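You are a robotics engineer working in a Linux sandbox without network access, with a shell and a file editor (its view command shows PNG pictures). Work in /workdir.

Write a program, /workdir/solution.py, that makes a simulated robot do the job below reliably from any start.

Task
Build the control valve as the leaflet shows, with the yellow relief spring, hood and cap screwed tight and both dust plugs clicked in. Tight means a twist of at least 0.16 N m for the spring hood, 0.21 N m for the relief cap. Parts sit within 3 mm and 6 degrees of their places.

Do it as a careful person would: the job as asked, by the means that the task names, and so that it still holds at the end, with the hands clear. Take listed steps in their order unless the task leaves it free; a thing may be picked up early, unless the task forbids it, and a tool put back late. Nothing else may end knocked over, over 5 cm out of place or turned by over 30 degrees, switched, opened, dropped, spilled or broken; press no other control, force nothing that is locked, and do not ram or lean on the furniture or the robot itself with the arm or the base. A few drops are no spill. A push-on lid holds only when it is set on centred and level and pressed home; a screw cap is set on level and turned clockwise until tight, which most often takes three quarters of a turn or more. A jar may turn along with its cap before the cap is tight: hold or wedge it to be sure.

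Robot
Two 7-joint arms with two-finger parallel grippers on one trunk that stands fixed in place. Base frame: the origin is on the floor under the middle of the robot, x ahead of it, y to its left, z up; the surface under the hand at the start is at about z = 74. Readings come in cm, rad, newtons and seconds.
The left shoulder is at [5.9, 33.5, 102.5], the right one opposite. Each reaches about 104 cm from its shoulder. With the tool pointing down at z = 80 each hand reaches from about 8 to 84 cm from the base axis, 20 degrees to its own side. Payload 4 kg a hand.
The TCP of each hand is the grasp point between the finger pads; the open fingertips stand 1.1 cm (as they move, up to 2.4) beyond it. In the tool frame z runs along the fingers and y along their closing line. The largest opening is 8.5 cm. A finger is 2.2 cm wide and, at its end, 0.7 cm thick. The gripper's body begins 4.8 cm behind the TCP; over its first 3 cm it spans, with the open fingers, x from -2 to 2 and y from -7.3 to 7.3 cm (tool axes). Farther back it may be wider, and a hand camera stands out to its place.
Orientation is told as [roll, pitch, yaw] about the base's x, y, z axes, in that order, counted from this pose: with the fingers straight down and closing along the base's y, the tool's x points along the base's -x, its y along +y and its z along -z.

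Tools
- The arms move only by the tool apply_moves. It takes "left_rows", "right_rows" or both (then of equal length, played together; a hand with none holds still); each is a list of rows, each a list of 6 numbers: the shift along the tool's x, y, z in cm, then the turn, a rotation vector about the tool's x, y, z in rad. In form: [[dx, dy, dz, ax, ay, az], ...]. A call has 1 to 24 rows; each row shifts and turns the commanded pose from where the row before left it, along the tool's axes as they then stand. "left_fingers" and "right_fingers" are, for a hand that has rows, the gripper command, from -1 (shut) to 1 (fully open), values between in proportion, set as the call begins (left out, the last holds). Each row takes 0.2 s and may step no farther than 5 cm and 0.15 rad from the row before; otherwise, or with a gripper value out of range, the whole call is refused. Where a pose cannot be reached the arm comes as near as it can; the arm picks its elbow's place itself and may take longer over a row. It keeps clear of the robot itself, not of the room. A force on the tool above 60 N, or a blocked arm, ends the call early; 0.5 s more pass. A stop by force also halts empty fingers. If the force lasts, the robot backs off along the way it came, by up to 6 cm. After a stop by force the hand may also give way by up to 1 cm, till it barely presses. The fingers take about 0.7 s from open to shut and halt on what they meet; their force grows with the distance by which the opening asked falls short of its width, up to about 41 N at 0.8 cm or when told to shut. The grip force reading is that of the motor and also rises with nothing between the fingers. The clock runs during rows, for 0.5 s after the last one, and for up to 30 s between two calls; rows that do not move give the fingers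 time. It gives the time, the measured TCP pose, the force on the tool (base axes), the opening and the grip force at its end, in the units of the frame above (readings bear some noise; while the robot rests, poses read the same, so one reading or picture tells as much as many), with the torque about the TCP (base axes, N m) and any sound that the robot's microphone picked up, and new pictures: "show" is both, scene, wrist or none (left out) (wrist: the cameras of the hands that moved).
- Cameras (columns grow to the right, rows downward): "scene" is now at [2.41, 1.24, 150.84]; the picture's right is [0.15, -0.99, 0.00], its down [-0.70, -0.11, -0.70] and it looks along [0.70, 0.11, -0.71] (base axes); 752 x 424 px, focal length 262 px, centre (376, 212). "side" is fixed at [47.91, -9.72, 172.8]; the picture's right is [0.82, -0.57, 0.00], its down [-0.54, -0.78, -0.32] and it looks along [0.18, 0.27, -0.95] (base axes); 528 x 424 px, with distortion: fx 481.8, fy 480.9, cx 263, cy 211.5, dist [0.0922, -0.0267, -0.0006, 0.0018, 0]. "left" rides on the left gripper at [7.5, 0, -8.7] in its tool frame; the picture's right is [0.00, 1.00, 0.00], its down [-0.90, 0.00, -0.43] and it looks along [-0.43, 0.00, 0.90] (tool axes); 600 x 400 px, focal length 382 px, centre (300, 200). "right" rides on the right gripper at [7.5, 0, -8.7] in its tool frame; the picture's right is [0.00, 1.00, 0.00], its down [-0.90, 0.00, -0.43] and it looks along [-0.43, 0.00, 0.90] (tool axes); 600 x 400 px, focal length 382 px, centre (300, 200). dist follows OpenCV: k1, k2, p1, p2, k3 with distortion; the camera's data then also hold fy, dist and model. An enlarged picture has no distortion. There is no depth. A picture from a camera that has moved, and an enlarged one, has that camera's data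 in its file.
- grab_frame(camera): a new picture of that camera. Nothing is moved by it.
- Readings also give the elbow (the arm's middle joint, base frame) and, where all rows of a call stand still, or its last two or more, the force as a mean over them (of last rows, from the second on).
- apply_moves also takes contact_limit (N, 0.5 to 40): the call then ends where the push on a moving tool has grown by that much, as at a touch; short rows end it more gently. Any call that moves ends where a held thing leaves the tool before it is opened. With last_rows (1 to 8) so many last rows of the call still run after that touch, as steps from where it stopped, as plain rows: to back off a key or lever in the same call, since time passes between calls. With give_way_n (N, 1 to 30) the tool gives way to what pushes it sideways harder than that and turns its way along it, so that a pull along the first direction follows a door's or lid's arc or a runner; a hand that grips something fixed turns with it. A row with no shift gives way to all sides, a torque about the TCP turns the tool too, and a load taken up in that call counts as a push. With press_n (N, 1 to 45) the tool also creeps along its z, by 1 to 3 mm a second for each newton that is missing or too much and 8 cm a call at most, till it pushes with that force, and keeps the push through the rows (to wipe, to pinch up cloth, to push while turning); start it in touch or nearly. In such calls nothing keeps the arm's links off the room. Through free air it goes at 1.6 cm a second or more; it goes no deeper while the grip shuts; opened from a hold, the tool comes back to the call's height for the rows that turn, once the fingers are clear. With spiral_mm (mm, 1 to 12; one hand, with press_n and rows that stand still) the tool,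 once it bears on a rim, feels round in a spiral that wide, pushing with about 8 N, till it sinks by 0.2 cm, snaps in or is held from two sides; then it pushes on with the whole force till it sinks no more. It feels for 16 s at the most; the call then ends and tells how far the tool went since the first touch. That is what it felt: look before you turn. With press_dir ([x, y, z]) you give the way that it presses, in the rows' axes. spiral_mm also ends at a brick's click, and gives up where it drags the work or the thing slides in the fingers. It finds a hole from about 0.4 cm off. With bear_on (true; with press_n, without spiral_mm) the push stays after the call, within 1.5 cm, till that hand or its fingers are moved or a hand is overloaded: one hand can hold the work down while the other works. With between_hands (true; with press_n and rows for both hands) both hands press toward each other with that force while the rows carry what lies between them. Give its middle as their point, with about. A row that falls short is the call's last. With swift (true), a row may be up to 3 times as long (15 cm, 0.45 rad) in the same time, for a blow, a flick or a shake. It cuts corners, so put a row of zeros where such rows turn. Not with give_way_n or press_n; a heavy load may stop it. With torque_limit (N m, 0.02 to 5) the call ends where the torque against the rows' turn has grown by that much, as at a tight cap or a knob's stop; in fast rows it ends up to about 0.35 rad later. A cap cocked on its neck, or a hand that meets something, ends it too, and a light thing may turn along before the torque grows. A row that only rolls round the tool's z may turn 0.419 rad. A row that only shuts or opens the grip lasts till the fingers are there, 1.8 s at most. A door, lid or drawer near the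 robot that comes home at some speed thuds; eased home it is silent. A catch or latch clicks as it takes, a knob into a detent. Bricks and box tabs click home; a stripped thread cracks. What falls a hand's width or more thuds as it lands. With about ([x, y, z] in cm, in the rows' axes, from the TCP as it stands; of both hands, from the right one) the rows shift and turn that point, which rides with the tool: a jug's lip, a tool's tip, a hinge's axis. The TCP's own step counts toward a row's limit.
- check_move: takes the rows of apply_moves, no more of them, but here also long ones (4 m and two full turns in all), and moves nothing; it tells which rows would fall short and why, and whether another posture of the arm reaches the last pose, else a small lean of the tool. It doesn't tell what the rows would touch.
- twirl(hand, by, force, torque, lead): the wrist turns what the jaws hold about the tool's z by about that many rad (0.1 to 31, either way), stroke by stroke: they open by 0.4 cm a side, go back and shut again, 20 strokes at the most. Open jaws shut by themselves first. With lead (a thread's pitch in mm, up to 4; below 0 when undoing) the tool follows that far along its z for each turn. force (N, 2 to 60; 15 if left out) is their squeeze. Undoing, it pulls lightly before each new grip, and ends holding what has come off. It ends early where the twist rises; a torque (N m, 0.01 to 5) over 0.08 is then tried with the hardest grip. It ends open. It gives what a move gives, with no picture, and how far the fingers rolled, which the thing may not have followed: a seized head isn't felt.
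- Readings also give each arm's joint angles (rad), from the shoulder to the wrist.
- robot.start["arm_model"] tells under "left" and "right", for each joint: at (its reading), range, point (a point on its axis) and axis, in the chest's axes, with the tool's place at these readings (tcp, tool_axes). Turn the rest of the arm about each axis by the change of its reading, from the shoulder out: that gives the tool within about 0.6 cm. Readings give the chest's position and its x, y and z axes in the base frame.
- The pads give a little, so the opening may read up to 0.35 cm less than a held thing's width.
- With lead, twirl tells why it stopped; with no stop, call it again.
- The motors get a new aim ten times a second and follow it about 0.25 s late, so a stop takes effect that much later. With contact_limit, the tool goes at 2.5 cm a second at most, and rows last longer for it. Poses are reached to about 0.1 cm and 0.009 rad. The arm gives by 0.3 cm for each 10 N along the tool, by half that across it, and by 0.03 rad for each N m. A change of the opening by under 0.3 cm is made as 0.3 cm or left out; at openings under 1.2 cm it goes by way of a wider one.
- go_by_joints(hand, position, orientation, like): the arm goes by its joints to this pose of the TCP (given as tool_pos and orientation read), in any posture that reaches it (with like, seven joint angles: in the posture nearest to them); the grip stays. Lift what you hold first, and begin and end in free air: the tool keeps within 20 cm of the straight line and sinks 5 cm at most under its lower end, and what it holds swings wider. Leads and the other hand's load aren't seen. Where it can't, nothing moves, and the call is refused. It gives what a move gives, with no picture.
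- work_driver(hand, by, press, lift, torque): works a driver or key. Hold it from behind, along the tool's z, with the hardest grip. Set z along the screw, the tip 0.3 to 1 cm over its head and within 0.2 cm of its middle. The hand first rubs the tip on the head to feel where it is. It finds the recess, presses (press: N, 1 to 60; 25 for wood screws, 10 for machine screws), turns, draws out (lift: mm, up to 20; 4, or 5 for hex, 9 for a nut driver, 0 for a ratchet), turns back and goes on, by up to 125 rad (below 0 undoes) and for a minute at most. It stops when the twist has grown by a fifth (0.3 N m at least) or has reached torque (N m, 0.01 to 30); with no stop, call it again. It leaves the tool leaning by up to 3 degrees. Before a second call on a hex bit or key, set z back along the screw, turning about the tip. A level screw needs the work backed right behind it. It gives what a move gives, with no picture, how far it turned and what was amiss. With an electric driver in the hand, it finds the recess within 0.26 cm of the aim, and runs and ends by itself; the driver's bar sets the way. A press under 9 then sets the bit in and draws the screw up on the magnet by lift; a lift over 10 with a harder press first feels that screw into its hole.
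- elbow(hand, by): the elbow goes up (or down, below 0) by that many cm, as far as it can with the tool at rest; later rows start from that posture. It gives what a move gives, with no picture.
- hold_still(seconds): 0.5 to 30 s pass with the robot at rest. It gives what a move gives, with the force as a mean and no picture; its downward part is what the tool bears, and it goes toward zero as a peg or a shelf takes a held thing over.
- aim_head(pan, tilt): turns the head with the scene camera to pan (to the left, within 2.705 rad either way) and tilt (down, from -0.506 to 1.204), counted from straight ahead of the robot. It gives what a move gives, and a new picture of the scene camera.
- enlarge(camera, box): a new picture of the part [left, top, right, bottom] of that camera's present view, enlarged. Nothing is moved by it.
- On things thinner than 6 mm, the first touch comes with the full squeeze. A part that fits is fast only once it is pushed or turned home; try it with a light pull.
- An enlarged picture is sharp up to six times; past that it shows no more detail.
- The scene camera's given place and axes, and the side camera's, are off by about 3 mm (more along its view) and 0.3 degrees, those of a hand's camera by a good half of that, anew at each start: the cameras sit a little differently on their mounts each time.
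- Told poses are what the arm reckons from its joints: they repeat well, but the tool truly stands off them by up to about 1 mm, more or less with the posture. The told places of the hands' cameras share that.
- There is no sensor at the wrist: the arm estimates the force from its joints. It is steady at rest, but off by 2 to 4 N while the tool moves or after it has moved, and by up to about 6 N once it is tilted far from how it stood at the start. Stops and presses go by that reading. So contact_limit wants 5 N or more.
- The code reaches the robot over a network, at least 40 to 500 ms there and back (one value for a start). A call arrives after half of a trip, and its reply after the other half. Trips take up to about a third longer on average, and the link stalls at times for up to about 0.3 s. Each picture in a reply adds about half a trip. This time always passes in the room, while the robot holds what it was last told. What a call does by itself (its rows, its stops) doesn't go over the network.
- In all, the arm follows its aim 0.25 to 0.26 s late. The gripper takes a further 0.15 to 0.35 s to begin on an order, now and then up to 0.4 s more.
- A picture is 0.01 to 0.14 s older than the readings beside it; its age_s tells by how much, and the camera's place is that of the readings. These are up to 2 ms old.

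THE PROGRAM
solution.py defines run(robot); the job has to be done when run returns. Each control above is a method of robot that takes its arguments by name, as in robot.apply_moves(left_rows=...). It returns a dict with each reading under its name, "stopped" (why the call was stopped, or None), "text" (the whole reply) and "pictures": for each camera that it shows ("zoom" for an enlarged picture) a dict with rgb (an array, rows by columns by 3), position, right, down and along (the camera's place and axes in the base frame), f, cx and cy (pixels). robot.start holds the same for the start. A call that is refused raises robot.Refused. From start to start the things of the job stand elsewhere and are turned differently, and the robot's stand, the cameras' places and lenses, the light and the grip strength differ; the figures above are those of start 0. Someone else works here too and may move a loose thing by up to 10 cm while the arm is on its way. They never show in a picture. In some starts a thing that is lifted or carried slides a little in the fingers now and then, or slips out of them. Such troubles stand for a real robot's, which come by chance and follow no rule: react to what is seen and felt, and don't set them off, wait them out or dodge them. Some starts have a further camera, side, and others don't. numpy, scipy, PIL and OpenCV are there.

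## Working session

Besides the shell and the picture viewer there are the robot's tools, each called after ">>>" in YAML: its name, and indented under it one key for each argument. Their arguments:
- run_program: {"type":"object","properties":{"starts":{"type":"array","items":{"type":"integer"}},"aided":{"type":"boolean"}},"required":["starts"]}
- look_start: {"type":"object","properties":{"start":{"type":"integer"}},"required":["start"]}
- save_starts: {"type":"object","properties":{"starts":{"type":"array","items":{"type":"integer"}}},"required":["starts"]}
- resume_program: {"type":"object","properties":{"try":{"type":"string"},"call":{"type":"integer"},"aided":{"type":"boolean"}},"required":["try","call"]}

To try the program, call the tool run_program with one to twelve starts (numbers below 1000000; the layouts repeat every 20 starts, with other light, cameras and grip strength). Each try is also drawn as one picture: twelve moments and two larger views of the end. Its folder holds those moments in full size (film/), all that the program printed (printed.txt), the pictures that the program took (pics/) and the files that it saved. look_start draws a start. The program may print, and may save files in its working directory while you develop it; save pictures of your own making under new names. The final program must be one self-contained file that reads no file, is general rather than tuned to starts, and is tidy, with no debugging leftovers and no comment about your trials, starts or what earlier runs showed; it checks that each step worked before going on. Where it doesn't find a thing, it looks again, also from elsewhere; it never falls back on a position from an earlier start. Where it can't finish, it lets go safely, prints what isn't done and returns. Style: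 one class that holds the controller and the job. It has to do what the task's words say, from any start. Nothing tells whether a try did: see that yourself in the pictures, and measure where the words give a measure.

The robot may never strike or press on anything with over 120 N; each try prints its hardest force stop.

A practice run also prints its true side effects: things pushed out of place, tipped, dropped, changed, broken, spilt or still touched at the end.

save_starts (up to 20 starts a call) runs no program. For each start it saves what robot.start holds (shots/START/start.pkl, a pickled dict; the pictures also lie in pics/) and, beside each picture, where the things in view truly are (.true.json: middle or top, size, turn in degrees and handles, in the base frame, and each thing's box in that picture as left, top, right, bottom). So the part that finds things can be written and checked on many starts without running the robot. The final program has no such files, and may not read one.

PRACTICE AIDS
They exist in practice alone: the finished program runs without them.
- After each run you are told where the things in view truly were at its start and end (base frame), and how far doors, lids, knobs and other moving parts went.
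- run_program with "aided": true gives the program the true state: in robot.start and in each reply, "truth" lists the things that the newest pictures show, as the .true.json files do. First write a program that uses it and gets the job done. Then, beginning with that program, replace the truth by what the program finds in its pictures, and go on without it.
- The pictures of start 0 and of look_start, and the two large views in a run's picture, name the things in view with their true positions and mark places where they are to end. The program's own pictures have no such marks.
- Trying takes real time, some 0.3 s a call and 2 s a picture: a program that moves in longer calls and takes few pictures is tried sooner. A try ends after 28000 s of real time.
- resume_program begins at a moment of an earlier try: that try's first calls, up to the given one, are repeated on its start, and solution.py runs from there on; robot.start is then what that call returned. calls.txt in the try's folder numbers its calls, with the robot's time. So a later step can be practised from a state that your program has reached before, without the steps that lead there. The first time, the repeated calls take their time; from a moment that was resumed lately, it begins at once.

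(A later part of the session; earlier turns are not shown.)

```bash
cd /workdir && cat src/a_head.py src/b_geom.py src/c_move.py
```

```text
"""Builds the control valve as the leaflet shows.

All lengths are in cm, angles in rad.  The hands grasp with a lean, camera on the far side, so that they
reach far enough and look down on the work.  Things are found and measured by laying their outlines over
the edges in the hand cameras' pictures.
"""
from functools import lru_cache
from types import SimpleNamespace as Record

import cv2
import numpy as np
from scipy.spatial.transform import Rotation

UP = np.array([0.0, 0.0, 1.0])
HANDS = ("left", "right")
SIDE = {"left": 1, "right": -1}
READING_ZERO = np.diag([-1.0, 1.0, -1.0])
FLIP = np.diag([1.0, -1.0, -1.0])
STILL = [0.0] * 6

# The robot.
WRIST_BEHIND_TCP = 31.0
LEAST_REACH, EASY_REACH, FULL_REACH = 29.0, 69.5, 72.3
PAD_HALF_WIDTH = 1.1
FULL_OPENING = 8.5
GAP = 1.2
CAMERA_DOWN = 0.44
AZIMUTHS = np.radians(np.arange(-172.5, 173, 7.5))
LEANS = (0.25, 0.33, 0.41, 0.5, 0.6, 0.7, 0.8)
ODD_LEANS = (-0.75, -0.6, -0.45, -0.3, 0.3, 0.45, 0.6, 0.75, 0.9, 1.05)
MOST_TWIST = 2.7
STROKE = np.pi / 3
LEAD = 0.15 / (2 * np.pi)

# The valve body and its surroundings: heights over the table, half sizes, places along the body's length.
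TABLE_ABOUT = 74.0
BODY_TOP, PLATE_TOP, BOARD_TOP = 7.4, 1.0, 2.4
BODY_HALF, PLATE_HALF, BOARD_HALF = (2.79, 9.76), (4.7, 12.3), (7.0, 8.5)
LEAFLET_TOP, LEAFLET_LEAN = 26.5, 0.5
SEATS = {"P": 7.77, "spool neck": 3.18, "relief neck": -3.18, "T": -7.77}
PORT_RADIUS = 0.89
PEG_HEIGHT = 1.4
CELL = 0.25
SEEN = 0.5

# Colours as ranges of hue, saturation and brightness, the finger pads being a grey of 100.
GLARE = 225
COLOURS = {
    "grey": ((-60, 0.0, 55), (300, 0.11, 999)), "black": ((-60, 0.0, 0), (300, 0.4, 75)),
    "red": ((-15, 0.5, 30), (12, 1.0, 999)), "copper": ((13, 0.5, 40), (27, 1.0, 999)),
    "brass": ((33, 0.54, 50), (52, 1.0, 999)), "green": ((75, 0.28, 30), (160, 1.0, 999)),
    "blue": ((205, 0.48, 40), (240, 1.0, 999)), "paint": ((200, 0.22, 30), (235, 1.0, 999)),
    "wood": ((24, 0.33, 50), (38, 0.58, 999)),
}


def shape(profile, bore=(), hexagon=None, **more):
    """A turned shape: outer profile and bore as (radius, height), and a hexagon as (corner radius, height)."""
    radius = hexagon[0] if hexagon else max(r for r, _ in profile)
    return Record(profile=profile, bore=list(bore), hexagon=hexagon, radius=radius, height=profile[-1][1], **more)


def part(profile, bore=(), hexagon=None, *, colour, take, width, tint=0.6, rises=(0.0,), tilts=(np.pi / 2,)):
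    """A part.  At least a share of it, the tint, shows its colour.  The fingertips take it at a height where it has
    a width.  It stands with its foot at one of the rises over what bears it, or has fallen by one of the tilts."""
    return shape(profile, bore, hexagon, colour=colour, tint=tint, take=take, width=width, rises=rises, tilts=tilts)


def tube(outer, inner, height):
    return [(outer, 0), (outer, height)], [(inner, height), (inner, 0)]


PLUG = [(0.85, 0), (0.85, 0.9), (1.2, 0.9), (1.2, 1.82), (1.12, 1.9)]
EITHER_WAY = (np.pi / 2, np.pi)
PARTS = {
    "hood": part([(1.85, 0), (1.85, 5.68), (1.73, 5.8)], [(1.5, 0)], colour="black", take=3.1, width=3.7,
                 tilts=EITHER_WAY),
    "red plug": part(PLUG, colour="red", take=1.15, width=2.4, tilts=EITHER_WAY),
    "blue plug": part(PLUG, colour="blue", take=1.15, width=2.4, tilts=EITHER_WAY),
    "collar": part(*tube(1.15, 0.54, 0.8), colour="brass", take=0.2, width=2.3),
    "washer": part(*tube(1.53, 1.18, 0.3), colour="copper", take=-0.3, width=3.06, rises=(0.8, 0.0), tilts=()),
    "centring spring": part(*tube(0.82, 0.56, 2.3), colour="red", take=0.6, width=1.65),
    "yellow spring": part(*tube(0.55, 0.34, 2.92), colour="brass", take=1.3, width=1.1),
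    "green spring": part(*tube(0.55, 0.34, 2.92), colour="green", take=1.3, width=1.1),
    "cap": part([(1.45, 0), (1.45, 3.2), (1.4, 3.4), (1.1, 3.7)], [(1.1, 0)], (1.67, 3.2), colour="brass",
                take=1.2, width=2.9, tilts=EITHER_WAY),
    "spool": part([(0.7, 0), (0.8, 0.1), (0.8, 3.0), (0.6, 3.05), (0.6, 3.7), (0.8, 3.75), (0.8, 4.8), (0.6, 4.85),
                   (0.6, 5.55), (0.8, 5.6), (0.8, 6.7), (0.7, 6.8), (0.5, 6.8), (0.5, 10.9), (0.4, 11.0)],
                  colour="grey", tint=0.15, take=8.6, width=1.0, rises=(-1.9, 0.0)),
    "poppet": part([(0.25, 0), (0.6, 0.45), (0.6, 1.4), (0.5, 1.5), (0.3, 1.5), (0.3, 4.1), (0.2, 4.2)],
                   colour="grey", tint=0.7, take=2.8, width=0.6, tilts=(1.68,)),
}
NECKS = {"spool neck": shape([(1.5, 0), (1.5, 0.9), (1.4, 1.0)], [(0.9, 1.0), (0.81, 0.91)]),
         "relief neck": shape([(1.1, 0), (1.1, 1.1), (1.0, 1.2)], [(0.7, 1.2), (0.61, 1.11)])}
SHAPES = {**PARTS, **NECKS}
SPARE = "green spring"

# The leaflet's steps, with heights of the part's foot over the body's top: where it begins to enter, where it comes
# to rest, and where it belongs once it is screwed or pressed home.
STEPS = [Record(name=name, seat=seat, kind=kind, entry=entry, rest=rest, home=home)
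         for name, seat, kind, entry, rest, home in (
             ("spool", "spool neck", "set", 1.0, -5.8, -5.8),
             ("collar", "spool neck", "set", 5.2, 1.0, 1.0),
             ("centring spring", "spool neck", "set", 5.2, 1.8, 1.8),
             ("collar", "spool neck", "set", 5.2, 4.2, 4.2),
             ("hood", "spool neck", "screw", 5.2, 0.6, 0.0),
             ("poppet", "relief neck", "set", 1.2, -1.2, -1.2),
             ("yellow spring", "relief neck", "set", 3.0, 0.3, 0.3),
             ("washer", "relief neck", "set", 3.3, 0.0, 0.0),
             ("cap", "relief neck", "screw", 3.3, 0.9, 0.3),
             ("red plug", "P", "click", 0.0, -0.2, -0.9),
             ("blue plug", "T", "click", 0.0, -0.2, -0.9))]

# By kind of step: how far short of its rest a part may stop, and the force in N with which it feels its way in.
SLACK = {"set": 0.35, "screw": 0.75, "click": 0.5}
FEELING_FORCE = {"set": 11, "screw": 9, "click": 25}
TIGHT = 0.5
TOO_HIGH = 0.35

# The parts whose slide in the fingers the camera can measure, and the least slide that it tells for sure.
SLIDE_SEEN_FROM = {"spool": 0.0, "hood": 0.35, "cap": 0.25, "collar": 0.35, "red plug": 0.25, "blue plug": 0.25}


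def turn(vector):
    return Rotation.from_rotvec(vector).as_matrix()


def turn_between(start, end):
    """The rotation vector, in base axes, that takes one set of axes to another."""
    return Rotation.from_matrix(end @ start.T).as_rotvec()


def unit(vectors):
    return vectors / np.linalg.norm(vectors, axis=-1, keepdims=True)


def wrapped(angle):
    return (angle + np.pi) % (2 * np.pi) - np.pi


def heading(azimuth):
    return np.array([np.cos(azimuth), np.sin(azimuth), 0.0])


def posed(azimuth, tilt=0.0):
    """The axes of a thing whose top is tilted toward an azimuth."""
    cos, sin, along, across = np.cos(tilt), np.sin(tilt), heading(azimuth), heading(azimuth + np.pi / 2)
    return np.column_stack([cos * along - sin * UP, across, sin * along + cos * UP])


def leaning(azimuth, lean):
    """Tool axes with the camera toward an azimuth and the fingers leaning that way."""
    return posed(azimuth, -lean) @ FLIP


def attitude(axes):
    """The azimuth and the lean of tool axes."""
    azimuth = np.arctan2(axes[0, 1], -axes[1, 1])
    return azimuth, np.arctan2(axes[:, 2] @ heading(azimuth), -axes[2, 2])


def lies(tilt):
    return abs(np.sin(tilt)) > 0.7


def thing(name, foot, azimuth=0.0, tilt=0.0):
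    """A part as it stands or lies in the room."""
    form, axes = SHAPES[name], posed(azimuth, tilt) @ turn(np.pi / 6 * lies(tilt) * UP)
    return Record(name=name, form=form, foot=foot, middle=foot + form.height / 2 * axes[:, 2],
                  azimuth=azimuth, tilt=tilt, axes=axes, doubted=False)


def moved(item, by):
    return thing(item.name, item.foot + by, item.azimuth, item.tilt)


def resting(name, spot, azimuth, tilt, rise=0.0):
    """A part whose middle is over a spot, and whose lowest point is higher than that by rise."""
    form = PARTS[name]
    lowest = min(z * np.cos(tilt) - r * abs(np.sin(tilt)) for r, z in form.profile)
    return thing(name, spot - form.height / 2 * np.sin(tilt) * heading(azimuth) + (rise - lowest) * UP, azimuth, tilt)


def aspects(item):
    """All ways to tell how a part rests, each with an azimuth that the fingers can take it from."""
    if not lies(item.tilt):
        azimuths = wrapped(item.azimuth + STROKE * np.arange(6)) if item.form.hexagon else AZIMUTHS
        return [thing(item.name, item.foot, azimuth, item.tilt) for azimuth in azimuths]
    ends = [(item.foot, item.tilt)] + [(2 * item.middle - item.foot, -item.tilt)] * (len(item.form.bore) > 1)
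    return [thing(item.name, foot, wrapped(item.azimuth + about), tilt * np.cos(about))
            for foot, tilt in ends for about in (0, np.pi)]


def fingertip(opening):
    """How far the fingertips stand beyond the TCP; the fingers swing on links."""
    return 2.41 + np.sqrt(5.71 ** 2 - (opening / 2 - 0.57) ** 2) - 5.71


def lowest_corner(place, axes, opening):
    """The height of the fingertips' lowest corner at a pose."""
    return place[2] + fingertip(opening) * axes[2, 2] - PAD_HALF_WIDTH * abs(axes[2, 0])


def hand_boxes(opening):
    """The hand as boxes (low corner, high corner) in tool axes; the fingers and the palm come first."""
    y, tip = opening / 2, fingertip(opening)
    finger = [(1.1, y, y + 0.7, tip - 3.8, tip), (0.75, y + 0.7, y + 1.3, tip - 3.9, tip - 0.6),
              (1.95, y + 0.1, y + 1.7, tip - 5.6, tip - 3.8), (1.35, y + 1.7, y + 3.4, tip - 5.7, tip - 4.1),
              (1.95, max(y - 0.3, 0), min(y + 4.3, 7.3), tip - 7.4, tip - 5.6)]
    boxes = [((-x, min(s * a, s * b), c), (x, max(s * a, s * b), d)) for x, a, b, c, d in finger for s in (1, -1)]
    span = min(6.2 + 0.4 * y, 7.3)
    boxes += [((-2, -span, -9), (2, span, -4.8)), ((-5.2, -1.9, -13), (-3, 1.9, -8.5)),
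              ((-3.8, -3.8, -14), (3.8, 3.8, -9.3)), ((6.2, -2, -11.8), (9.7, 2, -7.9)),
              ((-4.7, -4.7, -31), (7.5, 4.7, -14))]
    return np.array(boxes)


@lru_cache
def hand_points(opening):
    """Points all over the hand's surface, in tool axes."""
    points = []
    for low, high in hand_boxes(opening):
        spacing = 0.7 if high[2] > -4.5 else 1.6
        ticks = [np.linspace(a, b, int(np.ceil((b - a) / spacing)) + 1) for a, b in zip(low, high)]
        grid = np.stack(np.meshgrid(*ticks), axis=-1).reshape(-1, 3)
        points.append(grid[((grid == low) | (grid == high)).any(axis=1)])
    return np.vstack(points)


def grasp(item, ground, lean):
    """A hold on a part that rests on some ground: its foot in tool axes, and the pitch of its axis there."""
    form, axes = item.form, leaning(item.azimuth, lean)
    if lies(item.tilt):
        corner = item.foot + min(max(form.take, 1.7), form.height - 0.2) * item.axes[:, 2] - 0.6 * UP
    else:
        corner = item.foot + (-min(form.height - 0.2, 2.5) if item.tilt else form.take) * UP
        overlap = item.middle[2] + form.height / 2 - max(corner[2], ground + 0.1)
        corner -= np.sign(lean) * np.clip(0.35 * overlap / abs(np.tan(lean)), 0.2, 0.6) * heading(item.azimuth)
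    corner[2] = max(corner[2], ground + 0.1)
    foot = [-np.sign(lean) * PAD_HALF_WIDTH, 0, fingertip(form.width)] + axes.T @ (item.foot - corner)
    return Record(name=item.name, foot=foot, pitch=item.tilt + lean, grounded=corner[2] < ground + 0.15)


def carrying(hold, item):
    """The tool's pose at which a held part stands or lies as given."""
    axes = leaning(item.azimuth, wrapped(hold.pitch - item.tilt))
    return item.foot - axes @ hold.foot, axes


def carried(hold, place, axes):
    """A held part as it is at a pose of the tool."""
    azimuth, lean = attitude(axes)
    return thing(hold.name, place + axes @ hold.foot, azimuth, hold.pitch - lean)


def block(centre, azimuth, half, top, rounding=0.0):
    """An obstacle as a rounded box that stands on the table."""
    return [centre[0], centre[1], azimuth, half[0], half[1], rounding, top]


def post(foot, radius, top):
    return block(foot, 0.0, (0.0, 0.0), top, radius)


def bounds(item):
    half = item.form.height / 2 * lies(item.tilt)
    return block(item.middle, item.azimuth, (half, 0.0), top_of(item), item.form.radius)


def beside(points, blocks):
    """How far each point is outside each block, seen from above."""
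    x, y, angle, half_x, half_y, rounding, _ = np.transpose(blocks)
    dx, dy = points[:, :1] - x, points[:, 1:2] - y
    out_x = np.abs(dx * np.cos(angle) + dy * np.sin(angle)) - half_x
    out_y = np.abs(dy * np.cos(angle) - dx * np.sin(angle)) - half_y
    return np.hypot(out_x.clip(0), out_y.clip(0)) + np.maximum(out_x, out_y).clip(max=0) - rounding


def clearances(points, blocks):
    """How far points stay from each of the blocks that they come near."""
    blocks = blocks[(blocks[:, 6] > points[:, 2].min() - 2) & (beside(points[::20], blocks).min(axis=0) < 8)]
    points = points[points[:, 2] < blocks[:, 6].max(initial=points[:, 2].min()) + 2]
    aside, above = beside(points, blocks), points[:, 2:] - blocks[:, 6]
    return (np.hypot(aside.clip(0), above.clip(0)) + np.maximum(aside, above).clip(max=0)).min(axis=0)


def ring(centre, radius, axes=np.eye(3), count=40):
    """Points and tangents of a circle about the third of the axes."""
    angle = np.linspace(0, 2 * np.pi, count, endpoint=False)
    cos, sin = np.cos(angle)[:, None], np.sin(angle)[:, None]
    return centre + radius * (cos * axes[:, 0] + sin * axes[:, 1]), cos * axes[:, 1] - sin * axes[:, 0]


def line(start, end, count):
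    """Points and tangents of a straight edge."""
    start, end = np.asarray(start, float), np.asarray(end, float)
    share = (np.arange(count)[:, None] + 0.5) / count
    return start + share * (end - start), np.tile(unit(end - start), (count, 1))


def joined(edges):
    return np.vstack([edge[0] for edge in edges]), np.vstack([edge[1] for edge in edges])


def outline(item, eye):
    """The edges of a thing that an eye sees: its rims and its flanks."""
    form, foot, axes = item.form, item.foot, item.axes
    seen = axes.T @ (eye - foot)
    off_axis = np.hypot(*seen[:2])
    steepness = off_axis / np.linalg.norm(seen)
    profile, edges = form.profile, []
    if form.hexagon:
        profile, (radius, top) = profile[2:], form.hexagon
        corners = ring(np.zeros(3), radius, count=6)[0]
        for corner, neighbour in zip(corners, np.roll(corners, 1, axis=0)):
            edges += [line(corner + z * UP, neighbour + z * UP, 8) for z in (0, top)]
            edges.append(line(corner, corner + top * UP, int(2 + 12 * steepness)))
    edges += [ring(z * UP, r, count=int(np.clip(40 * r, 12, 48))) for r, z in profile + form.bore]
    for (r0, z0), (r1, z1) in zip(profile, profile[1:]):
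        if r0 == r1 and z1 - z0 > 0.5 and off_axis > 1.2 * r0:
            count = int(np.clip(20 * (z1 - z0) * steepness / np.sqrt(r0), 2, 24))
            for sign in (1, -1):
                out = r0 * heading(np.arctan2(seen[1], seen[0]) + sign * np.arccos(r0 / off_axis))
                edges.append(line(out + z0 * UP, out + z1 * UP, count))
    points, tangents = joined(edges)
    points, tangents = foot + points @ axes.T, tangents @ axes.T
    clear = ~behind_thing(points, eye, item)
    return points[clear], tangents[clear]


def radius_at(form, z):
    radii, heights = np.transpose(form.profile)
    return np.interp(z, heights + 1e-6 * np.arange(len(heights)), radii)


def behind_thing(points, eye, item):
    """Which of the points a thing hides from an eye."""
    form = item.form
    way = (points[:, None] + unit(eye - points)[:, None] * np.geomspace(0.05, 16, 56)[:, None] - item.foot) @ item.axes
    r, z = np.hypot(way[..., 0], way[..., 1]), way[..., 2]
    outer, inner = radius_at(form, z), form.bore[-1][0] if len(form.bore) > 1 else -1
    if form.hexagon:
        off_flat = np.arctan2(way[..., 1], way[..., 0]) % (np.pi / 3) - np.pi / 6
        outer = np.where(z < form.hexagon[1], outer / np.cos(off_flat), outer)
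    return ((z > 0.01) & (z < form.height - 0.01) & (r < outer - 0.015) & (r > inner + 0.015)).any(axis=1)


def behind_boxes(points, eye, boxes):
    """Which of the points are hidden from an eye by boxes, all in the boxes' axes."""
    cuts = (boxes[:, :, None] - points) / (eye - points + 1e-9)
    enter, leave = cuts.min(axis=1).max(axis=2), cuts.max(axis=1).min(axis=2)
    return ((enter < leave) & (leave > 0) & (enter < 1)).any(axis=0)


def marrow(item):
    """Points within a part's material."""
    form = item.form
    inner = form.bore[-1][0] if len(form.bore) > 1 else 0
    return np.vstack([ring(item.foot + z * item.axes[:, 2], (radius_at(form, z) + inner) / 2, item.axes, 8)[0]
                      for z in np.linspace(0.2, 1, 5) * form.height])


def halo(item, eye):
    """Points that an eye sees just outside a part."""
    spine = item.foot + np.linspace(0, item.form.height, 6)[:, None] * item.axes[:, 2]
    sight = unit(item.middle - eye)
    facing = posed(np.arctan2(sight[1], sight[0]), np.arccos(sight[2]))
    points = np.vstack([ring(centre, item.form.radius + 0.4, facing, 12)[0] for centre in spine])
    apart = np.linalg.norm(np.cross(spine - eye, unit(points - eye)[:, None]), axis=2)
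    return points[apart.min(axis=1) > item.form.radius + 0.3]


def frame(*items):
    """Points that frame some things."""
    return np.vstack([ring(item.foot + z * item.axes[:, 2], item.form.radius, item.axes, 12)[0]
                      for item in items for z in (0, item.form.height)])


def top_of(item):
    return frame(item)[:, 2].max()


def project(view, points):
    local = (points - view.eye) @ view.axes
    return view.centre + view.f * local[..., :2] / local[..., 2:]


def back_project(view, pixels, height):
    rays = np.column_stack([(pixels - view.centre) / view.f, np.ones(len(pixels))]) @ view.axes.T
    return view.eye + rays * (height - view.eye[2]) / rays[:, 2:]


def sample(image, pixels):
    """An image's values at pixels; zero outside it."""
    count = pixels.size // 2
    rows = np.resize(pixels, (count // 1024 + 1, 1024, 2)).astype(np.float32)
    values = cv2.remap(image, rows, None, cv2.INTER_LINEAR, borderValue=0)
    return values.reshape(-1, *image.shape[2:])[:count].reshape(pixels.shape[:-1] + image.shape[2:])


def layers(image):
    """A picture's colours, and its edges as vectors at twice their angle: by strength, and by sureness."""
    soft = cv2.GaussianBlur(image, (0, 0), 1.0)
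    dx, dy = (cv2.Sobel(soft, cv2.CV_32F, *order) / 3.2 for order in ((1, 0), (0, 1)))
    energy = (dx * dx + dy * dy).sum(axis=2, keepdims=True)
    energy += max(4 * np.median(energy), 16)
    direction = np.dstack([(dx * dx - dy * dy).sum(axis=2), 2 * (dx * dy).sum(axis=2)])
    colours = cv2.cvtColor(soft, cv2.COLOR_RGB2HSV)
    colours[..., 0] = (colours[..., 0] + 60) % 360 - 60
    return dict(image=soft, colours=colours, edges=direction / energy ** 0.7 / 4, sure=direction / energy)


def coloured(view, colour):
    low, high = COLOURS[colour]
    return ((view.colours >= low) & (view.colours <= high)).all(axis=2).astype(np.float32)


def colour_fit(view, mask, item, offsets=0.0):
    """How well a mask fills a part and spares what is round it, from 0 to 1."""
    inside, outside = (sample(mask, project(view, points + offsets)).mean(axis=-1)
                       for points in (marrow(item), halo(item, view.eye)))
    return np.minimum(inside / item.form.tint, 1) * (1 - outside) ** 2


def crossings(view, points, tangents):
    """Where edge points lie in a picture, their normals there, and these at twice their angle."""
    pixels = project(view, points)
    normals = unit(project(view, points + 1e-3 * tangents) - pixels)[:, ::-1] * [1, -1]
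    return pixels, normals, np.column_stack([normals[:, 0] ** 2 - normals[:, 1] ** 2, 2 * normals.prod(axis=1)])


def match(view, edges, motions, reach, pull=0.0):
    """Finds how far along each motion (a shift of each point per unit) the edges match the picture best.

    The search is a swarm of guesses that narrows as the picture sharpens; pull favours small motions.
    """
    points, reach = edges[0], np.asarray(reach, float)
    if len(points) < 12:
        return 0 * reach
    pixels, normals, doubled = crossings(view, *edges)
    flow = np.stack([(project(view, points + 1e-3 * motion) - pixels) * 1e3 * far
                     for motion, far in zip(motions, reach)])
    across = (flow * normals).sum(axis=2)
    spreads, ways = np.linalg.eigh(across @ across.T / len(points))
    spreads = np.sqrt(np.maximum(spreads, 1e-9))
    blur = 1.0
    while np.prod(np.maximum(2 * spreads / blur, 1)) > 1500:
        blur *= 1.3
    random = np.random.default_rng(0)
    guesses = np.vstack([np.zeros(len(reach)), random.uniform(-1, 1, (3000, len(reach)))])
    while True:
        field = cv2.GaussianBlur(view.edges, (0, 0), blur) if blur > 0.6 else view.edges
        scores = (sample(field, pixels + np.tensordot(guesses, flow, 1)) * doubled).sum(axis=2).mean(axis=1)
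        scores -= pull * scores.max() * (guesses ** 2).sum(axis=1)
        best = guesses[np.argsort(-scores)[:60 if blur > 1 else 8]]
        if blur < 0.1:
            return best[0] * reach
        scatter = random.normal(size=(600, len(reach))) * np.minimum(blur / spreads, 0.4) @ ways.T
        guesses = np.vstack([best, np.clip(best[np.arange(600) % len(best)] + scatter, -1, 1)])
        blur *= 0.6


def support(view, edges):
    """The share of the edge points that lie on an edge of the picture that runs the same way."""
    if len(edges[0]) < 12:
        return 0.0
    pixels, normals, doubled = crossings(view, *edges)
    near = pixels + np.array([-1.0, 0.0, 1.0])[:, None, None] * normals
    return float(((sample(view.sure, near) * doubled).sum(axis=2).max(axis=0) > 0.6).mean())


def patches(mask, least):
    """The pixels of each connected patch of a mask that has at least so many, the largest first."""
    count, labels, stats, _ = cv2.connectedComponentsWithStats(mask.astype(np.uint8))
    return [np.argwhere(labels == label)[:, ::-1] for label in sorted(range(1, count), key=lambda k: -stats[k, 4])
            if stats[label, 4] >= least]


def rectangle(points):
    """The centre of the least rectangle round points, and the azimuth of its short side, away from the robot."""
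    centre, size, degrees = cv2.minAreaRect(points[:, :2].astype(np.float32))
    return np.array(centre), (np.radians(degrees + 90 * (size[0] > size[1])) + np.pi / 2) % np.pi - np.pi / 2


class ValveBuilder:
    def __init__(self, robot):
        self.robot = robot
        self.readings = dict(robot.start)
        self.aim, self.lens, self.shoulder = {}, {}, {}
        for hand in HANDS:
            place, axes = self.aim[hand] = self.pose(hand)
            self.shoulder[hand] = np.add(robot.start["chest position"], robot.start["arm_model"][hand]["point"][1])
            picture = robot.start["pictures"][hand]
            told = np.column_stack([picture[key] for key in ("right", "down", "along")])
            self.lens[hand] = Record(place=axes.T @ (picture["position"] - place),
                                     axes=Rotation.from_matrix(axes.T @ told).as_matrix(),
                                     f=picture["f"], size=np.array(picture["rgb"].shape[1::-1]),
                                     shift=np.zeros(3), roll=0.0, gain=np.ones(3))
        self.body, self.table = None, TABLE_ABOUT
        self.working, self.hold = None, None
        self.boards, self.leaflet, self.pegs, self.loose, self.fitted = [], [], [], [], []

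    # ------------------------------------------------------------------ moving

    def call(self, control, **arguments):
        reply = getattr(self.robot, control)(**arguments)
        self.readings.update(reply)
        return reply

    def pose(self, hand):
        axes = Rotation.from_euler("xyz", self.readings[hand + "_orientation"]).as_matrix() @ READING_ZERO
        return np.array(self.readings[hand + "_tool_pos"]), axes

    def opening(self, hand):
        return self.readings[hand + "_width"]

    def force(self, hand):
        return np.array(self.readings[hand + "_wrist_force"])

    def follow(self, hand, poses, step=3.0, swing=0.1, rest=0, **options):
        """Goes through poses in straight lines, then rests for some rows.  False if it was stopped or fell short."""
        place, axes = self.aim[hand]
        rows = []
        for next_place, next_axes in poses:
            shift, spin = next_place - place, axes.T @ turn_between(axes, next_axes)
            count = int(np.ceil(max(np.linalg.norm(shift) / step, np.linalg.norm(spin) / swing) - 1e-6))
            rows += [np.r_[(axes @ turn(spin * i / count)).T @ shift / count, spin / count].tolist()
                     for i in range(count)]
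            place, axes = next_place, next_axes
        rows += [STILL] * max(rest, not rows)
        for batch in np.array_split(rows, -(-len(rows) // 24)):
            reply = self.call("apply_moves", **{hand + "_rows": batch.tolist()}, **options)
            if reply["stopped"] or "out of reach" in reply["text"]:
                self.aim[hand] = self.pose(hand)
                return False
        real_place, real_axes = self.pose(hand)
        if "press_n" in options or np.linalg.norm(real_place - place) > 0.6:
            self.aim[hand] = real_place, real_axes
        elif rest:
            self.aim[hand] = (place + real_place) / 2, turn(turn_between(axes, real_axes) / 2) @ axes
        else:
            self.aim[hand] = place, axes
        return True

    def shift(self, hand, by, **options):
        place, axes = self.aim[hand]
        return self.follow(hand, [(place + by, axes)], **options)

    def settle(self, hand, place, axes, tolerance=0.05):
        """Comes down to a pose, and does so anew from just above until it is met closely."""
        for _ in range(4):
            self.follow(hand, [(place + 0.4 * UP, axes), (place, axes)], step=1.5, rest=2)
            if np.linalg.norm((self.pose(hand)[0] - place)[:2]) < tolerance:
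                break

    def press(self, hand, force, rows=2, **options):
        """Bears straight down with a force."""
        self.follow(hand, [], rest=rows, press_n=force, press_dir=(self.pose(hand)[1].T @ -UP).tolist(), **options)

    def fingers(self, hand, opening):
        command = float(np.clip(2 * opening / FULL_OPENING - 1, -1, 1))
        self.call("apply_moves", **{hand + "_rows": [STILL], hand + "_fingers": command})

    @staticmethod
    def home(hand):
        return np.array([46.0, 34.0 * SIDE[hand], 102.0]), leaning(0, CAMERA_DOWN)

    def take_posture(self, hand):
        """Brings an arm, elbow up and camera outward, to its place beside the work."""
        place, axes = self.home(hand)
        angles = Rotation.from_matrix(axes @ READING_ZERO).as_euler("xyz")
        self.call("go_by_joints", hand=hand, position=place.tolist(), orientation=angles.tolist(),
                  like=[0.0, 0.1, 0.0, 2.0, 0.0, 0.6, 0.0])
        self.aim[hand] = self.pose(hand)

    def stretch(self, hand, place, axes):
        """The distance from shoulder to wrist at a pose."""
        return np.linalg.norm(place - WRIST_BEHIND_TCP * axes[:, 2] - self.shoulder[hand])

    def within_reach(self, hand, place, axes):
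        """A pose shifted toward the robot or away from it as far as the arm needs."""
        for shift in sorted(np.arange(-20, 20, 0.5), key=abs):
            if LEAST_REACH < self.stretch(hand, place + [shift, 0, 0], axes) < FULL_REACH:
                return place + [shift, 0, 0], axes
        return place, axes

    def travel_height(self, hold=None):
        """The height of the TCP at which the hand and what it holds pass over everything."""
        tops = [top_of(item) for item in self.loose + self.fitted] + [self.table + BODY_TOP + 1.2]
        hang = np.linalg.norm(frame(carried(hold, np.zeros(3), FLIP)), axis=1).max() if hold else 0.0
        return max(tops) + 1.3 + max(hang, 3.0)

    def travel(self, hand, place, axes):
        """Goes up, over and down to a pose, once the other hand is out of the way.  Whether it got there."""
        if self.working != hand:
            self.park()
        self.working = hand
        level = self.travel_height(self.hold)
        place, axes = self.within_reach(hand, place, axes)
        for _ in range(3):
            here, now = self.aim[hand]
            start = np.r_[here[:2], max(here[2], level), attitude(now)]
            end = np.r_[place[:2], max(place[2], level), attitude(axes)]
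            way = np.linspace(start, end, 2 + int(np.abs(end - start)[3:].sum() / 0.4))
            poses = [self.within_reach(hand, point[:3], leaning(*point[3:])) for point in way]
            if self.follow(hand, poses, step=3.0 if self.hold else 4.5, rest=2 * (place[2] >= level)):
                return place[2] >= level or self.follow(hand, [(place, axes)], rest=2)
            if self.readings["stopped"]:
                break
        return False

    def park(self):
        if self.working:
            self.travel(self.working, *self.home(self.working))
        self.working = None

    def straighten(self, hand):
        """Takes the posture anew if the elbow has wandered off or the wrist has flipped, as that spoils the aim."""
        angles = np.abs(self.readings[hand + "_joint angles"])
        if angles[2] > 1.0 or angles[4] > 1.7:
            self.travel(hand, *self.home(hand))
            self.take_posture(hand)
```

```bash
cd /workdir && cat src/d_see.py src/e_survey.py
```

```text
    # ------------------------------------------------------------------ seeing

    def vantage(self, hand, place, axes):
        """A view without a picture: how a hand's camera is placed at a pose."""
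        lens = self.lens[hand]
        return Record(f=lens.f, centre=lens.size / 2, size=lens.size, eye=place + axes @ (lens.place + lens.shift),
                      axes=axes @ lens.axes, tool=place, tool_axes=axes, opening=self.opening(hand))

    def look(self, hand, *at, margin=1.0):
        """A view from a hand's camera; with things to look at, enlarged as far as it holds them."""
        lens, view = self.lens[hand], self.vantage(hand, *self.pose(hand))
        zoom = 1
        if at:
            pixels = project(view, frame(*at))
            border = margin * lens.f / np.linalg.norm(at[0].middle - view.eye)
            zoom = min(3, *(lens.size / (np.ptp(pixels, axis=0) + 2 * border)))
        if zoom > 1.1:
            half = lens.size / zoom / 2
            middle = np.clip((pixels.min(axis=0) + pixels.max(axis=0)) / 2, half, lens.size - half)
            reply = self.robot.enlarge(camera=hand, box=np.r_[middle - half, middle + half].round().tolist())
        else:
            reply = self.robot.grab_frame(camera=hand)
        picture = next(iter(reply["pictures"].values()))
        told = np.column_stack([picture[key] for key in ("right", "down", "along")])
        tool_axes = told @ lens.axes.T
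        view = self.vantage(hand, picture["position"] - tool_axes @ lens.place, tool_axes)
        vars(view).update(layers((picture["rgb"] * lens.gain).astype(np.float32)), f=picture["f"],
                          centre=np.array([picture["cx"], picture["cy"]]) - 0.5, axes=told @ turn(lens.roll * UP),
                          size=np.array(picture["rgb"].shape[1::-1]))
        return view

    def calibrate(self, hand):
        """Finds how the camera sits on its mount and how it tints, from the way it shows the fingers."""
        lens = self.lens[hand]
        self.fingers(hand, 5.0)
        view = self.look(hand)
        corner = np.array([0, view.opening / 2, fingertip(view.opening)])

        def on_fingers(*marks):
            points, tangents = joined([line(*((corner + mark) * [1, side, 1]), 20)
                                       for mark in marks for side in (1, -1)])
            return view.tool + points @ view.tool_axes.T, tangents @ view.tool_axes.T

        edges = on_fingers(((1.05, 0.167, -3.4), (1.05, 0.167, -0.5)), ((1.05, 0.676, -3.4), (1.05, 0.676, -0.5)),
                           ((1.05, 0.27, -3.613), (1.05, 0.58, -3.613)), ((0.75, 0.1, 0.292), (0.75, 0.58, 0.292)),
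                           ((-1.15, 0.015, -2.1), (-1.15, 0.015, -0.5)))
        motions = [*-view.tool_axes.T, np.cross(edges[0] - view.eye, view.axes[:, 2])]
        found = match(view, edges, motions, [0.6, 0.6, 0.8, 0.012], pull=0.02)
        view.eye, view.axes = view.eye + view.tool_axes @ found[:3], view.axes @ turn(found[3] * UP)
        if support(view, edges) < 0.6:
            return False
        pads = on_fingers(((1.05, 0.42, -3.0), (1.05, 0.42, -0.6)))[0]
        lens.shift, lens.roll = lens.shift + found[:3], lens.roll + found[3]
        lens.gain = lens.gain * 100 / np.median(sample(view.image, project(view, pads)), axis=0)
        return True

    def visible(self, view, points, slack=0.0, covers=()):
        """Which of the points lie in the picture, hidden by neither fingers, body, boards nor some other things."""
        pixels = project(view, points)
        border = 2 + slack * view.f / np.linalg.norm(points - view.eye, axis=1, keepdims=True)
        clear = ((pixels > border) & (pixels < view.size - 1 - border)).all(axis=1)
        solids = [(view.tool, view.tool_axes, hand_boxes(view.opening)[:11] + [[-slack / 2], [slack / 2]])]
        solids += [(np.array([x, y, top - 0.1]), posed(azimuth), np.array([[(-a, -b, -10), (a, b, 0)]]))
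                   for x, y, azimuth, a, b, _, top in self.bearers()]
        for origin, axes, boxes in solids:
            clear[clear] = ~behind_boxes((points[clear] - origin) @ axes, (view.eye - origin) @ axes, boxes)
        for cover in covers:
            if np.linalg.norm(cover.middle - points, axis=1).min(initial=np.inf) < 16:
                clear[clear] = ~behind_thing(points[clear], view.eye, cover)
        return clear

    def shown(self, view, edges, covers, slack=0.0):
        clear = self.visible(view, edges[0], slack, covers)
        return edges[0][clear], edges[1][clear]

    def others(self, item=None):
        """All that stands about but for one part."""
        return [other for other in self.loose + self.fitted + self.necks() if other is not item]

    def likeness(self, view, item, covers):
        """How well a view bears out a part, by its edges and its colour, from 0 to 1."""
        inside = marrow(item)
        inside = inside[self.visible(view, inside, covers=covers)]
        if not len(inside):
            return 0.0
        mask = np.maximum(coloured(view, item.form.colour), view.colours[..., 2] > GLARE)
        tint = sample(mask, project(view, inside)).mean() / item.form.tint
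        return support(view, self.shown(view, outline(item, view.eye), covers)) * min(1.5 * tint, 1)

    def fit_resting(self, view, item, reach):
        """Moves the model of a part that stands or lies near it onto a view.  Returns the likeness."""
        covers, guess = self.others(item), item
        swing = 0.3 if lies(item.tilt) or item.form.hexagon else 0.0
        for far, spin in ((reach, swing), (0.15, swing / 5)):
            edges = self.shown(view, outline(guess, view.eye), covers)
            found = match(view, edges, [*np.eye(3)[:2], np.cross(UP, edges[0] - guess.middle)], [far, far, spin])
            foot = guess.middle + turn(found[2] * UP) @ (guess.foot - guess.middle) + [*found[:2], 0]
            guess = thing(item.name, foot, guess.azimuth + found[2], item.tilt)
        around = sample(coloured(view, item.form.colour), project(view, halo(guess, view.eye))).mean()
        likeness = self.likeness(view, guess, covers) * min(1.7 * (1 - around), 1)
        if likeness > SEEN:
            vars(item).update(vars(guess), doubted=item.doubted)
        return likeness

    def fit_held(self, view, hold):
        """How a part sits in the fingers as a view shows it, and the likeness."""
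        axes, pivot = view.tool_axes, np.array([0.0, 0.0, 1.5])
        for share in (1.0, 0.3):
            edges = self.shown(view, outline(carried(hold, view.tool, axes), view.eye), [])
            motions = [*axes.T, np.cross(axes[:, 1], edges[0] - view.tool - axes @ pivot)]
            found = match(view, edges, motions, share * np.array([0.6, 0.1, 0.6, 0.15]), pull=0.1)
            foot = pivot + turn([0, found[3], 0]) @ (hold.foot - pivot) + found[:3]
            hold = Record(name=hold.name, foot=foot, pitch=hold.pitch - found[3])
        likeness = self.likeness(view, carried(hold, view.tool, axes), [])
        hold.foot[1] = 0.0
        return hold, likeness

    def face(self, hand, item, choice=0):
        """Brings a hand's camera to where it sees much of a thing from the side: the best place, or a later choice."""
        self.straighten(hand)
        azimuth, level = self.bearing(hand, item.middle), self.travel_height()
        options = []
        for share, spot in ((1.0, (1, 0.45)), (1.0, (1 + 0.55 * SIDE[hand], 0.55)), (0.9, (1 - 0.55 * SIDE[hand], 0.55)),
                            (0.6, (1, 0.95))):
            for lean in np.arange(0.7, 0.2, -0.08):
                view = self.vantage(hand, level * UP, leaning(azimuth, lean))
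                sighted = back_project(view, view.centre[None] * spot, item.middle[2])[0]
                pose = self.within_reach(hand, view.tool + item.middle - sighted, view.tool_axes)
                if self.stretch(hand, *pose) > 22 + 40 * lean:
                    break
            view = self.vantage(hand, *pose)
            edges = outline(item, view.eye)[0]
            options.append((share * self.visible(view, edges, covers=self.others(item)).mean(), pose))
        self.travel(hand, *sorted(options, key=lambda option: -option[0])[choice][1])

    # ------------------------------------------------------------------ the valve body

    def seat(self, name):
        """The point where a bore's axis meets the top of the body."""
        return self.body.centre + SEATS[name] * heading(self.body.azimuth + np.pi / 2)

    def necks(self):
        return [thing(name, self.seat(name)) for name in NECKS]

    def in_place(self, step, height, azimuth=0.0):
        """A step's part on the axis of its seat, with its foot at a height over the body."""
        return thing(step.name, self.seat(step.seat) + height * UP, azimuth)

    def body_edges(self, view, covers):
        corners = [self.body.centre + posed(self.body.azimuth) @ [x * BODY_HALF[0], y * BODY_HALF[1], 0]
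                   for x, y in ((1, 1), (1, -1), (-1, -1), (-1, 1))]
        edges = [line(corners[i - 1], corners[i], 40 if i % 2 else 16) for i in range(4)]
        edges += [ring(self.seat(port), PORT_RADIUS) for port in "PT"]
        edges += [outline(neck, view.eye) for neck in self.necks()]
        return self.shown(view, joined(edges), self.fitted + covers, 0.2)

    def fit_body(self, view, reach, rise=0.0, swing=0.0, covers=()):
        """Moves the body's model onto a view if that bears it out; rise and swing free its height and its turn."""
        before = self.body
        edges = self.body_edges(view, list(covers))
        found = match(view, edges, [*np.eye(3), np.cross(UP, edges[0] - before.centre)], [reach, reach, rise, swing])
        self.body = Record(centre=before.centre + found[:3], azimuth=before.azimuth + found[3])
        borne = support(view, self.body_edges(view, list(covers)))
        if borne < 0.4:
            self.body = before
        self.table = self.body.centre[2] - BODY_TOP
        return borne

    def look_down(self, hand, x, y, height):
        """A view from straight above a point."""
        self.straighten(hand)
        self.travel(hand, np.array([x - 3.0, y, self.table + height - 11.0]), leaning(0, CAMERA_DOWN))
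        return self.look(hand)

    def find_body(self):
        for hand, x, y in (("left", 63, 10), ("right", 63, -15), ("left", 50, 30), ("left", 70, 5), ("right", 50, -30)):
            view = self.look_down(hand, x, y, 41)
            paint = cv2.morphologyEx(coloured(view, "paint").astype(np.uint8), cv2.MORPH_CLOSE, np.ones((7, 7)))
            for patch in patches(paint, 1500)[:2]:
                points = back_project(view, patch, self.table + BODY_TOP)
                centre, azimuth = rectangle(points)
                self.body = Record(centre=np.r_[centre, self.table + BODY_TOP], azimuth=azimuth)
                close = self.look_down(hand, centre[0] - 4, centre[1], 31)
                if self.fit_body(close, 1.5, 1.5, 0.06) > 0.5 and self.fit_body(close, 0.15, 0.3, 0.01) > 0.8:
                    return True
                self.body, self.table = None, TABLE_ABOUT
        return False

    # ------------------------------------------------------------------ finding the parts

    def bearers(self):
        """The blocks that a part can rest on."""
        if self.body is None:
            return []
        centre, azimuth = self.body.centre, self.body.azimuth
        return [block(centre, azimuth, BODY_HALF, centre[2]),
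                block(centre, azimuth, PLATE_HALF, self.table + PLATE_TOP)] + self.boards

    def on_ground(self, points):
        """Points brought to the height of what lies under them."""
        blocks = np.array(self.bearers())
        heights = np.where(beside(points, blocks) < 0, blocks[:, 6], self.table).max(axis=1)
        return np.column_stack([points[:, :2], heights])

    def grid(self, height):
        """Points all over the working area, at a height over the table."""
        x, y = np.meshgrid(np.arange(-30, 20, CELL), np.arange(-55, 55, CELL), indexing="ij")
        return np.dstack([x, y, np.full_like(x, height - BODY_TOP)]) + self.body.centre

    def areas(self, views, masks, height, share, least):
        """The areas at a height, of at least some cm2, that a share of the views' masks agree on."""
        grid = self.grid(height)
        points = grid.reshape(-1, 3)
        votes, voters = np.zeros((2, len(points)))
        for view, mask in zip(views, masks):
            clear = self.visible(view, points, 0.6)
            votes[clear] += sample(mask, project(view, points[clear]))
            voters += clear
        agreed = (votes > share * voters) & (beside(points, self.bearers()).min(axis=1) > 0.5)
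        agreed = cv2.morphologyEx(agreed.reshape(grid.shape[:2]).astype(np.uint8), cv2.MORPH_OPEN, np.ones((2, 2)))
        return [grid[patch[:, 1], patch[:, 0]] for patch in patches(agreed, least / CELL ** 2)]

    def find_boards(self, views):
        self.boards = []
        areas = self.areas(views, [coloured(view, "wood") for view in views], BOARD_TOP, 0.6, 100)
        self.boards = [block(*rectangle(area), BOARD_HALF, self.table + BOARD_TOP) for area in areas]

    def find_leaflet(self, views):
        """The leaflet leans back from its lower edge, and is kept clear of as a flight of steps."""
        masks = [cv2.morphologyEx(coloured(view, "grey"), cv2.MORPH_CLOSE, np.ones((9, 9))) for view in views]
        areas = [area for area in self.areas(views, masks, 0, 0.7, 6) if area[:, 0].max() > self.body.centre[0] + 17]
        self.leaflet = []
        if not areas:
            return
        corners = cv2.approxPolyDP(cv2.convexHull(np.vstack(areas)[:, :2].astype(np.float32)), 0.6, True)[:, 0]
        start, end = max(zip(corners, np.roll(corners, -1, axis=0)), key=lambda edge: edge[0][1] - edge[1][1])
        azimuth = np.arctan2(end[0] - start[0], start[1] - end[1])
        for height in np.arange(0, LEAFLET_TOP, 2.0):
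            centre = (start + end) / 2 + (LEAFLET_LEAN * height + 10) * heading(azimuth)[:2]
            self.leaflet.append(block(centre, azimuth, (10, np.linalg.norm(end - start) / 2), self.table + height + 2))

    def scan(self, views, name, tilt, rise):
        """Tries a part all over the working area.  Returns the likeliest places as (score, part)."""
        form = PARTS[name]
        spots = self.on_ground(self.grid(0).reshape(-1, 3))
        taken = self.leaflet[:1] + [bounds(item) for item in self.others()]
        spots = spots[beside(spots, taken).min(axis=1) > 0.3]
        model = resting(name, np.zeros(3), 0.0, tilt, rise)
        masks = [coloured(view, form.colour) for view in views]
        hints = [sample(cv2.dilate(mask, np.ones((1 + int(25 * form.radius),) * 2)),
                        project(view, spots + model.middle)) for view, mask in zip(views, masks)]
        hinted = np.any(hints, axis=0)
        spots, hints = spots[hinted], np.array(hints)[:, hinted]
        ends = model.middle[2] + np.array([-0.3, 0.5]) * form.height * abs(np.cos(tilt))
        weights = np.array([self.visible(view, spots + max(ends[0], 0) * UP, form.radius)
                            & self.visible(view, spots + ends[1] * UP, form.radius) for view in views])
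        likely = (weights * hints).sum(axis=0) > 0.6 * weights.sum(axis=0)
        spots, weights = spots[likely], weights[:, likely]
        fields = [cv2.GaussianBlur(view.sure, (0, 0), 1.2) for view in views]
        if lies(tilt):
            azimuths = np.linspace(0, 2 * np.pi, max(int(6 * form.height), 20), endpoint=False)
        else:
            azimuths = np.linspace(0, np.pi / 3, 5 if form.hexagon else 1, endpoint=False)
        tiles = np.unique(spots[:, :2] // 4, axis=0, return_inverse=True)[1].ravel()
        found = []
        for tile in np.unique(tiles):
            here, seen = spots[tiles == tile], weights[:, tiles == tile]
            scores = np.zeros((len(azimuths), len(here)))
            middle = here.mean(axis=0)
            for score, azimuth in zip(scores, azimuths):
                item = resting(name, middle, azimuth, tilt, rise)
                for view, field, mask, clear in zip(views, fields, masks, seen):
                    if clear.any():
                        points, tangents = outline(item, view.eye)
                        above = points[:, 2] > middle[2] - 0.01
                        doubled = crossings(view, points[above], tangents[above])[2]
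                        offsets = here[clear, None] - middle
                        edged = (sample(field, project(view, points[above] + offsets)) * doubled).sum(axis=2)
                        score[clear] += edged.mean(axis=1) * colour_fit(view, mask, item, offsets)
            scores /= seen.sum(axis=0) + 0.4
            turned, cell = np.unravel_index(scores.argmax(), scores.shape)
            found.append((scores.max(), resting(name, here[cell], azimuths[turned], tilt, rise)))
        return found

    def nearer_hand(self, item):
        return self.working if self.working and abs(item.middle[1]) < 12 else HANDS[int(item.middle[1] < 0)]

    def confirm(self, item):
        """Takes a close look at a part.  Whether it is there."""
        hand = self.nearer_hand(item)
        for choice in range(2):
            self.face(hand, item, choice)
            likeness = self.fit_resting(self.look(hand, item), item, 0.8)
            if not SEEN / 2 < likeness < SEEN + 0.15:
                break
        return likeness > SEEN

    def find(self, views, name, fallen):
        """Adds a part to the loose ones if the views show it; if it may have fallen, all its poses vie at once."""
        form = PARTS[name]
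        upright, tilted = [(0.0, rise) for rise in form.rises], [(tilt, 0.0) for tilt in form.tilts]
        for poses in [upright + tilted] if fallen else [upright, tilted]:
            found = [(score * (1.0 if (tilt, rise) == upright[0] else 0.8), item)
                     for tilt, rise in poses for score, item in self.scan(views, name, tilt, rise)]
            for score, item in sorted(found, key=lambda pair: -pair[0])[:4]:
                if score > 0.45 or score > 0.08 and self.confirm(item):
                    self.loose.append(item)
                    return True
        return False

    def survey(self, fallen=None):
        """Finds the boards, the leaflet and all loose parts, of which one may have fallen."""
        wanted = [step.name for step in STEPS[len(self.fitted):]] + [SPARE]
        x, y, _ = self.body.centre
        views = []
        for across, along, height in (((8, 24, 40), (-20, -8, 4), 32), ((0, 16, 32, 48), (-24, -13, -2), 36)):
            for hand in sorted(HANDS, key=lambda other: other != self.working):
                self.fingers(hand, 0)
                views += [self.look_down(hand, x + dx, y + SIDE[hand] * dy, height)
                          for row, dy in enumerate(across) for dx in along[::1 - row % 2 * 2]]
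            self.loose = []
            self.find_boards(views)
            self.find_leaflet(views)
            if all([self.find(views, name, name == fallen) for name in sorted(wanted, key=list(PARTS).index)]):
                break
        self.pegs = self.pegs or [post(item.foot, item.form.bore[-1][0], self.table + BOARD_TOP + PEG_HEIGHT)
                                  for item in self.loose if item.name.endswith(("spring", "washer"))]

    def neighbours_stand(self, view, item):
        """Whether the parts round one are still where they were, as far as a view shows them."""
        near = [other for other in self.loose if 0 < np.linalg.norm(other.middle - item.middle) < 14]
        return all(self.fit_resting(view, other, 0.3) > SEEN / 2 for other in near
                   if self.visible(view, marrow(other), 0.5, self.others(other)).mean() > 0.7)

    def locate(self, name):
        """A loose part of some name, made sure of by a fresh look; None if it can't be found."""
        for attempt in range(4):
            if attempt:
                self.survey(name)
            item = min((item for item in self.loose if item.name == name), key=lambda item: item.tilt, default=None)
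            if item and self.confirm(item) and (attempt or self.neighbours_stand(self.look(self.working), item)):
                return item
        return None
```

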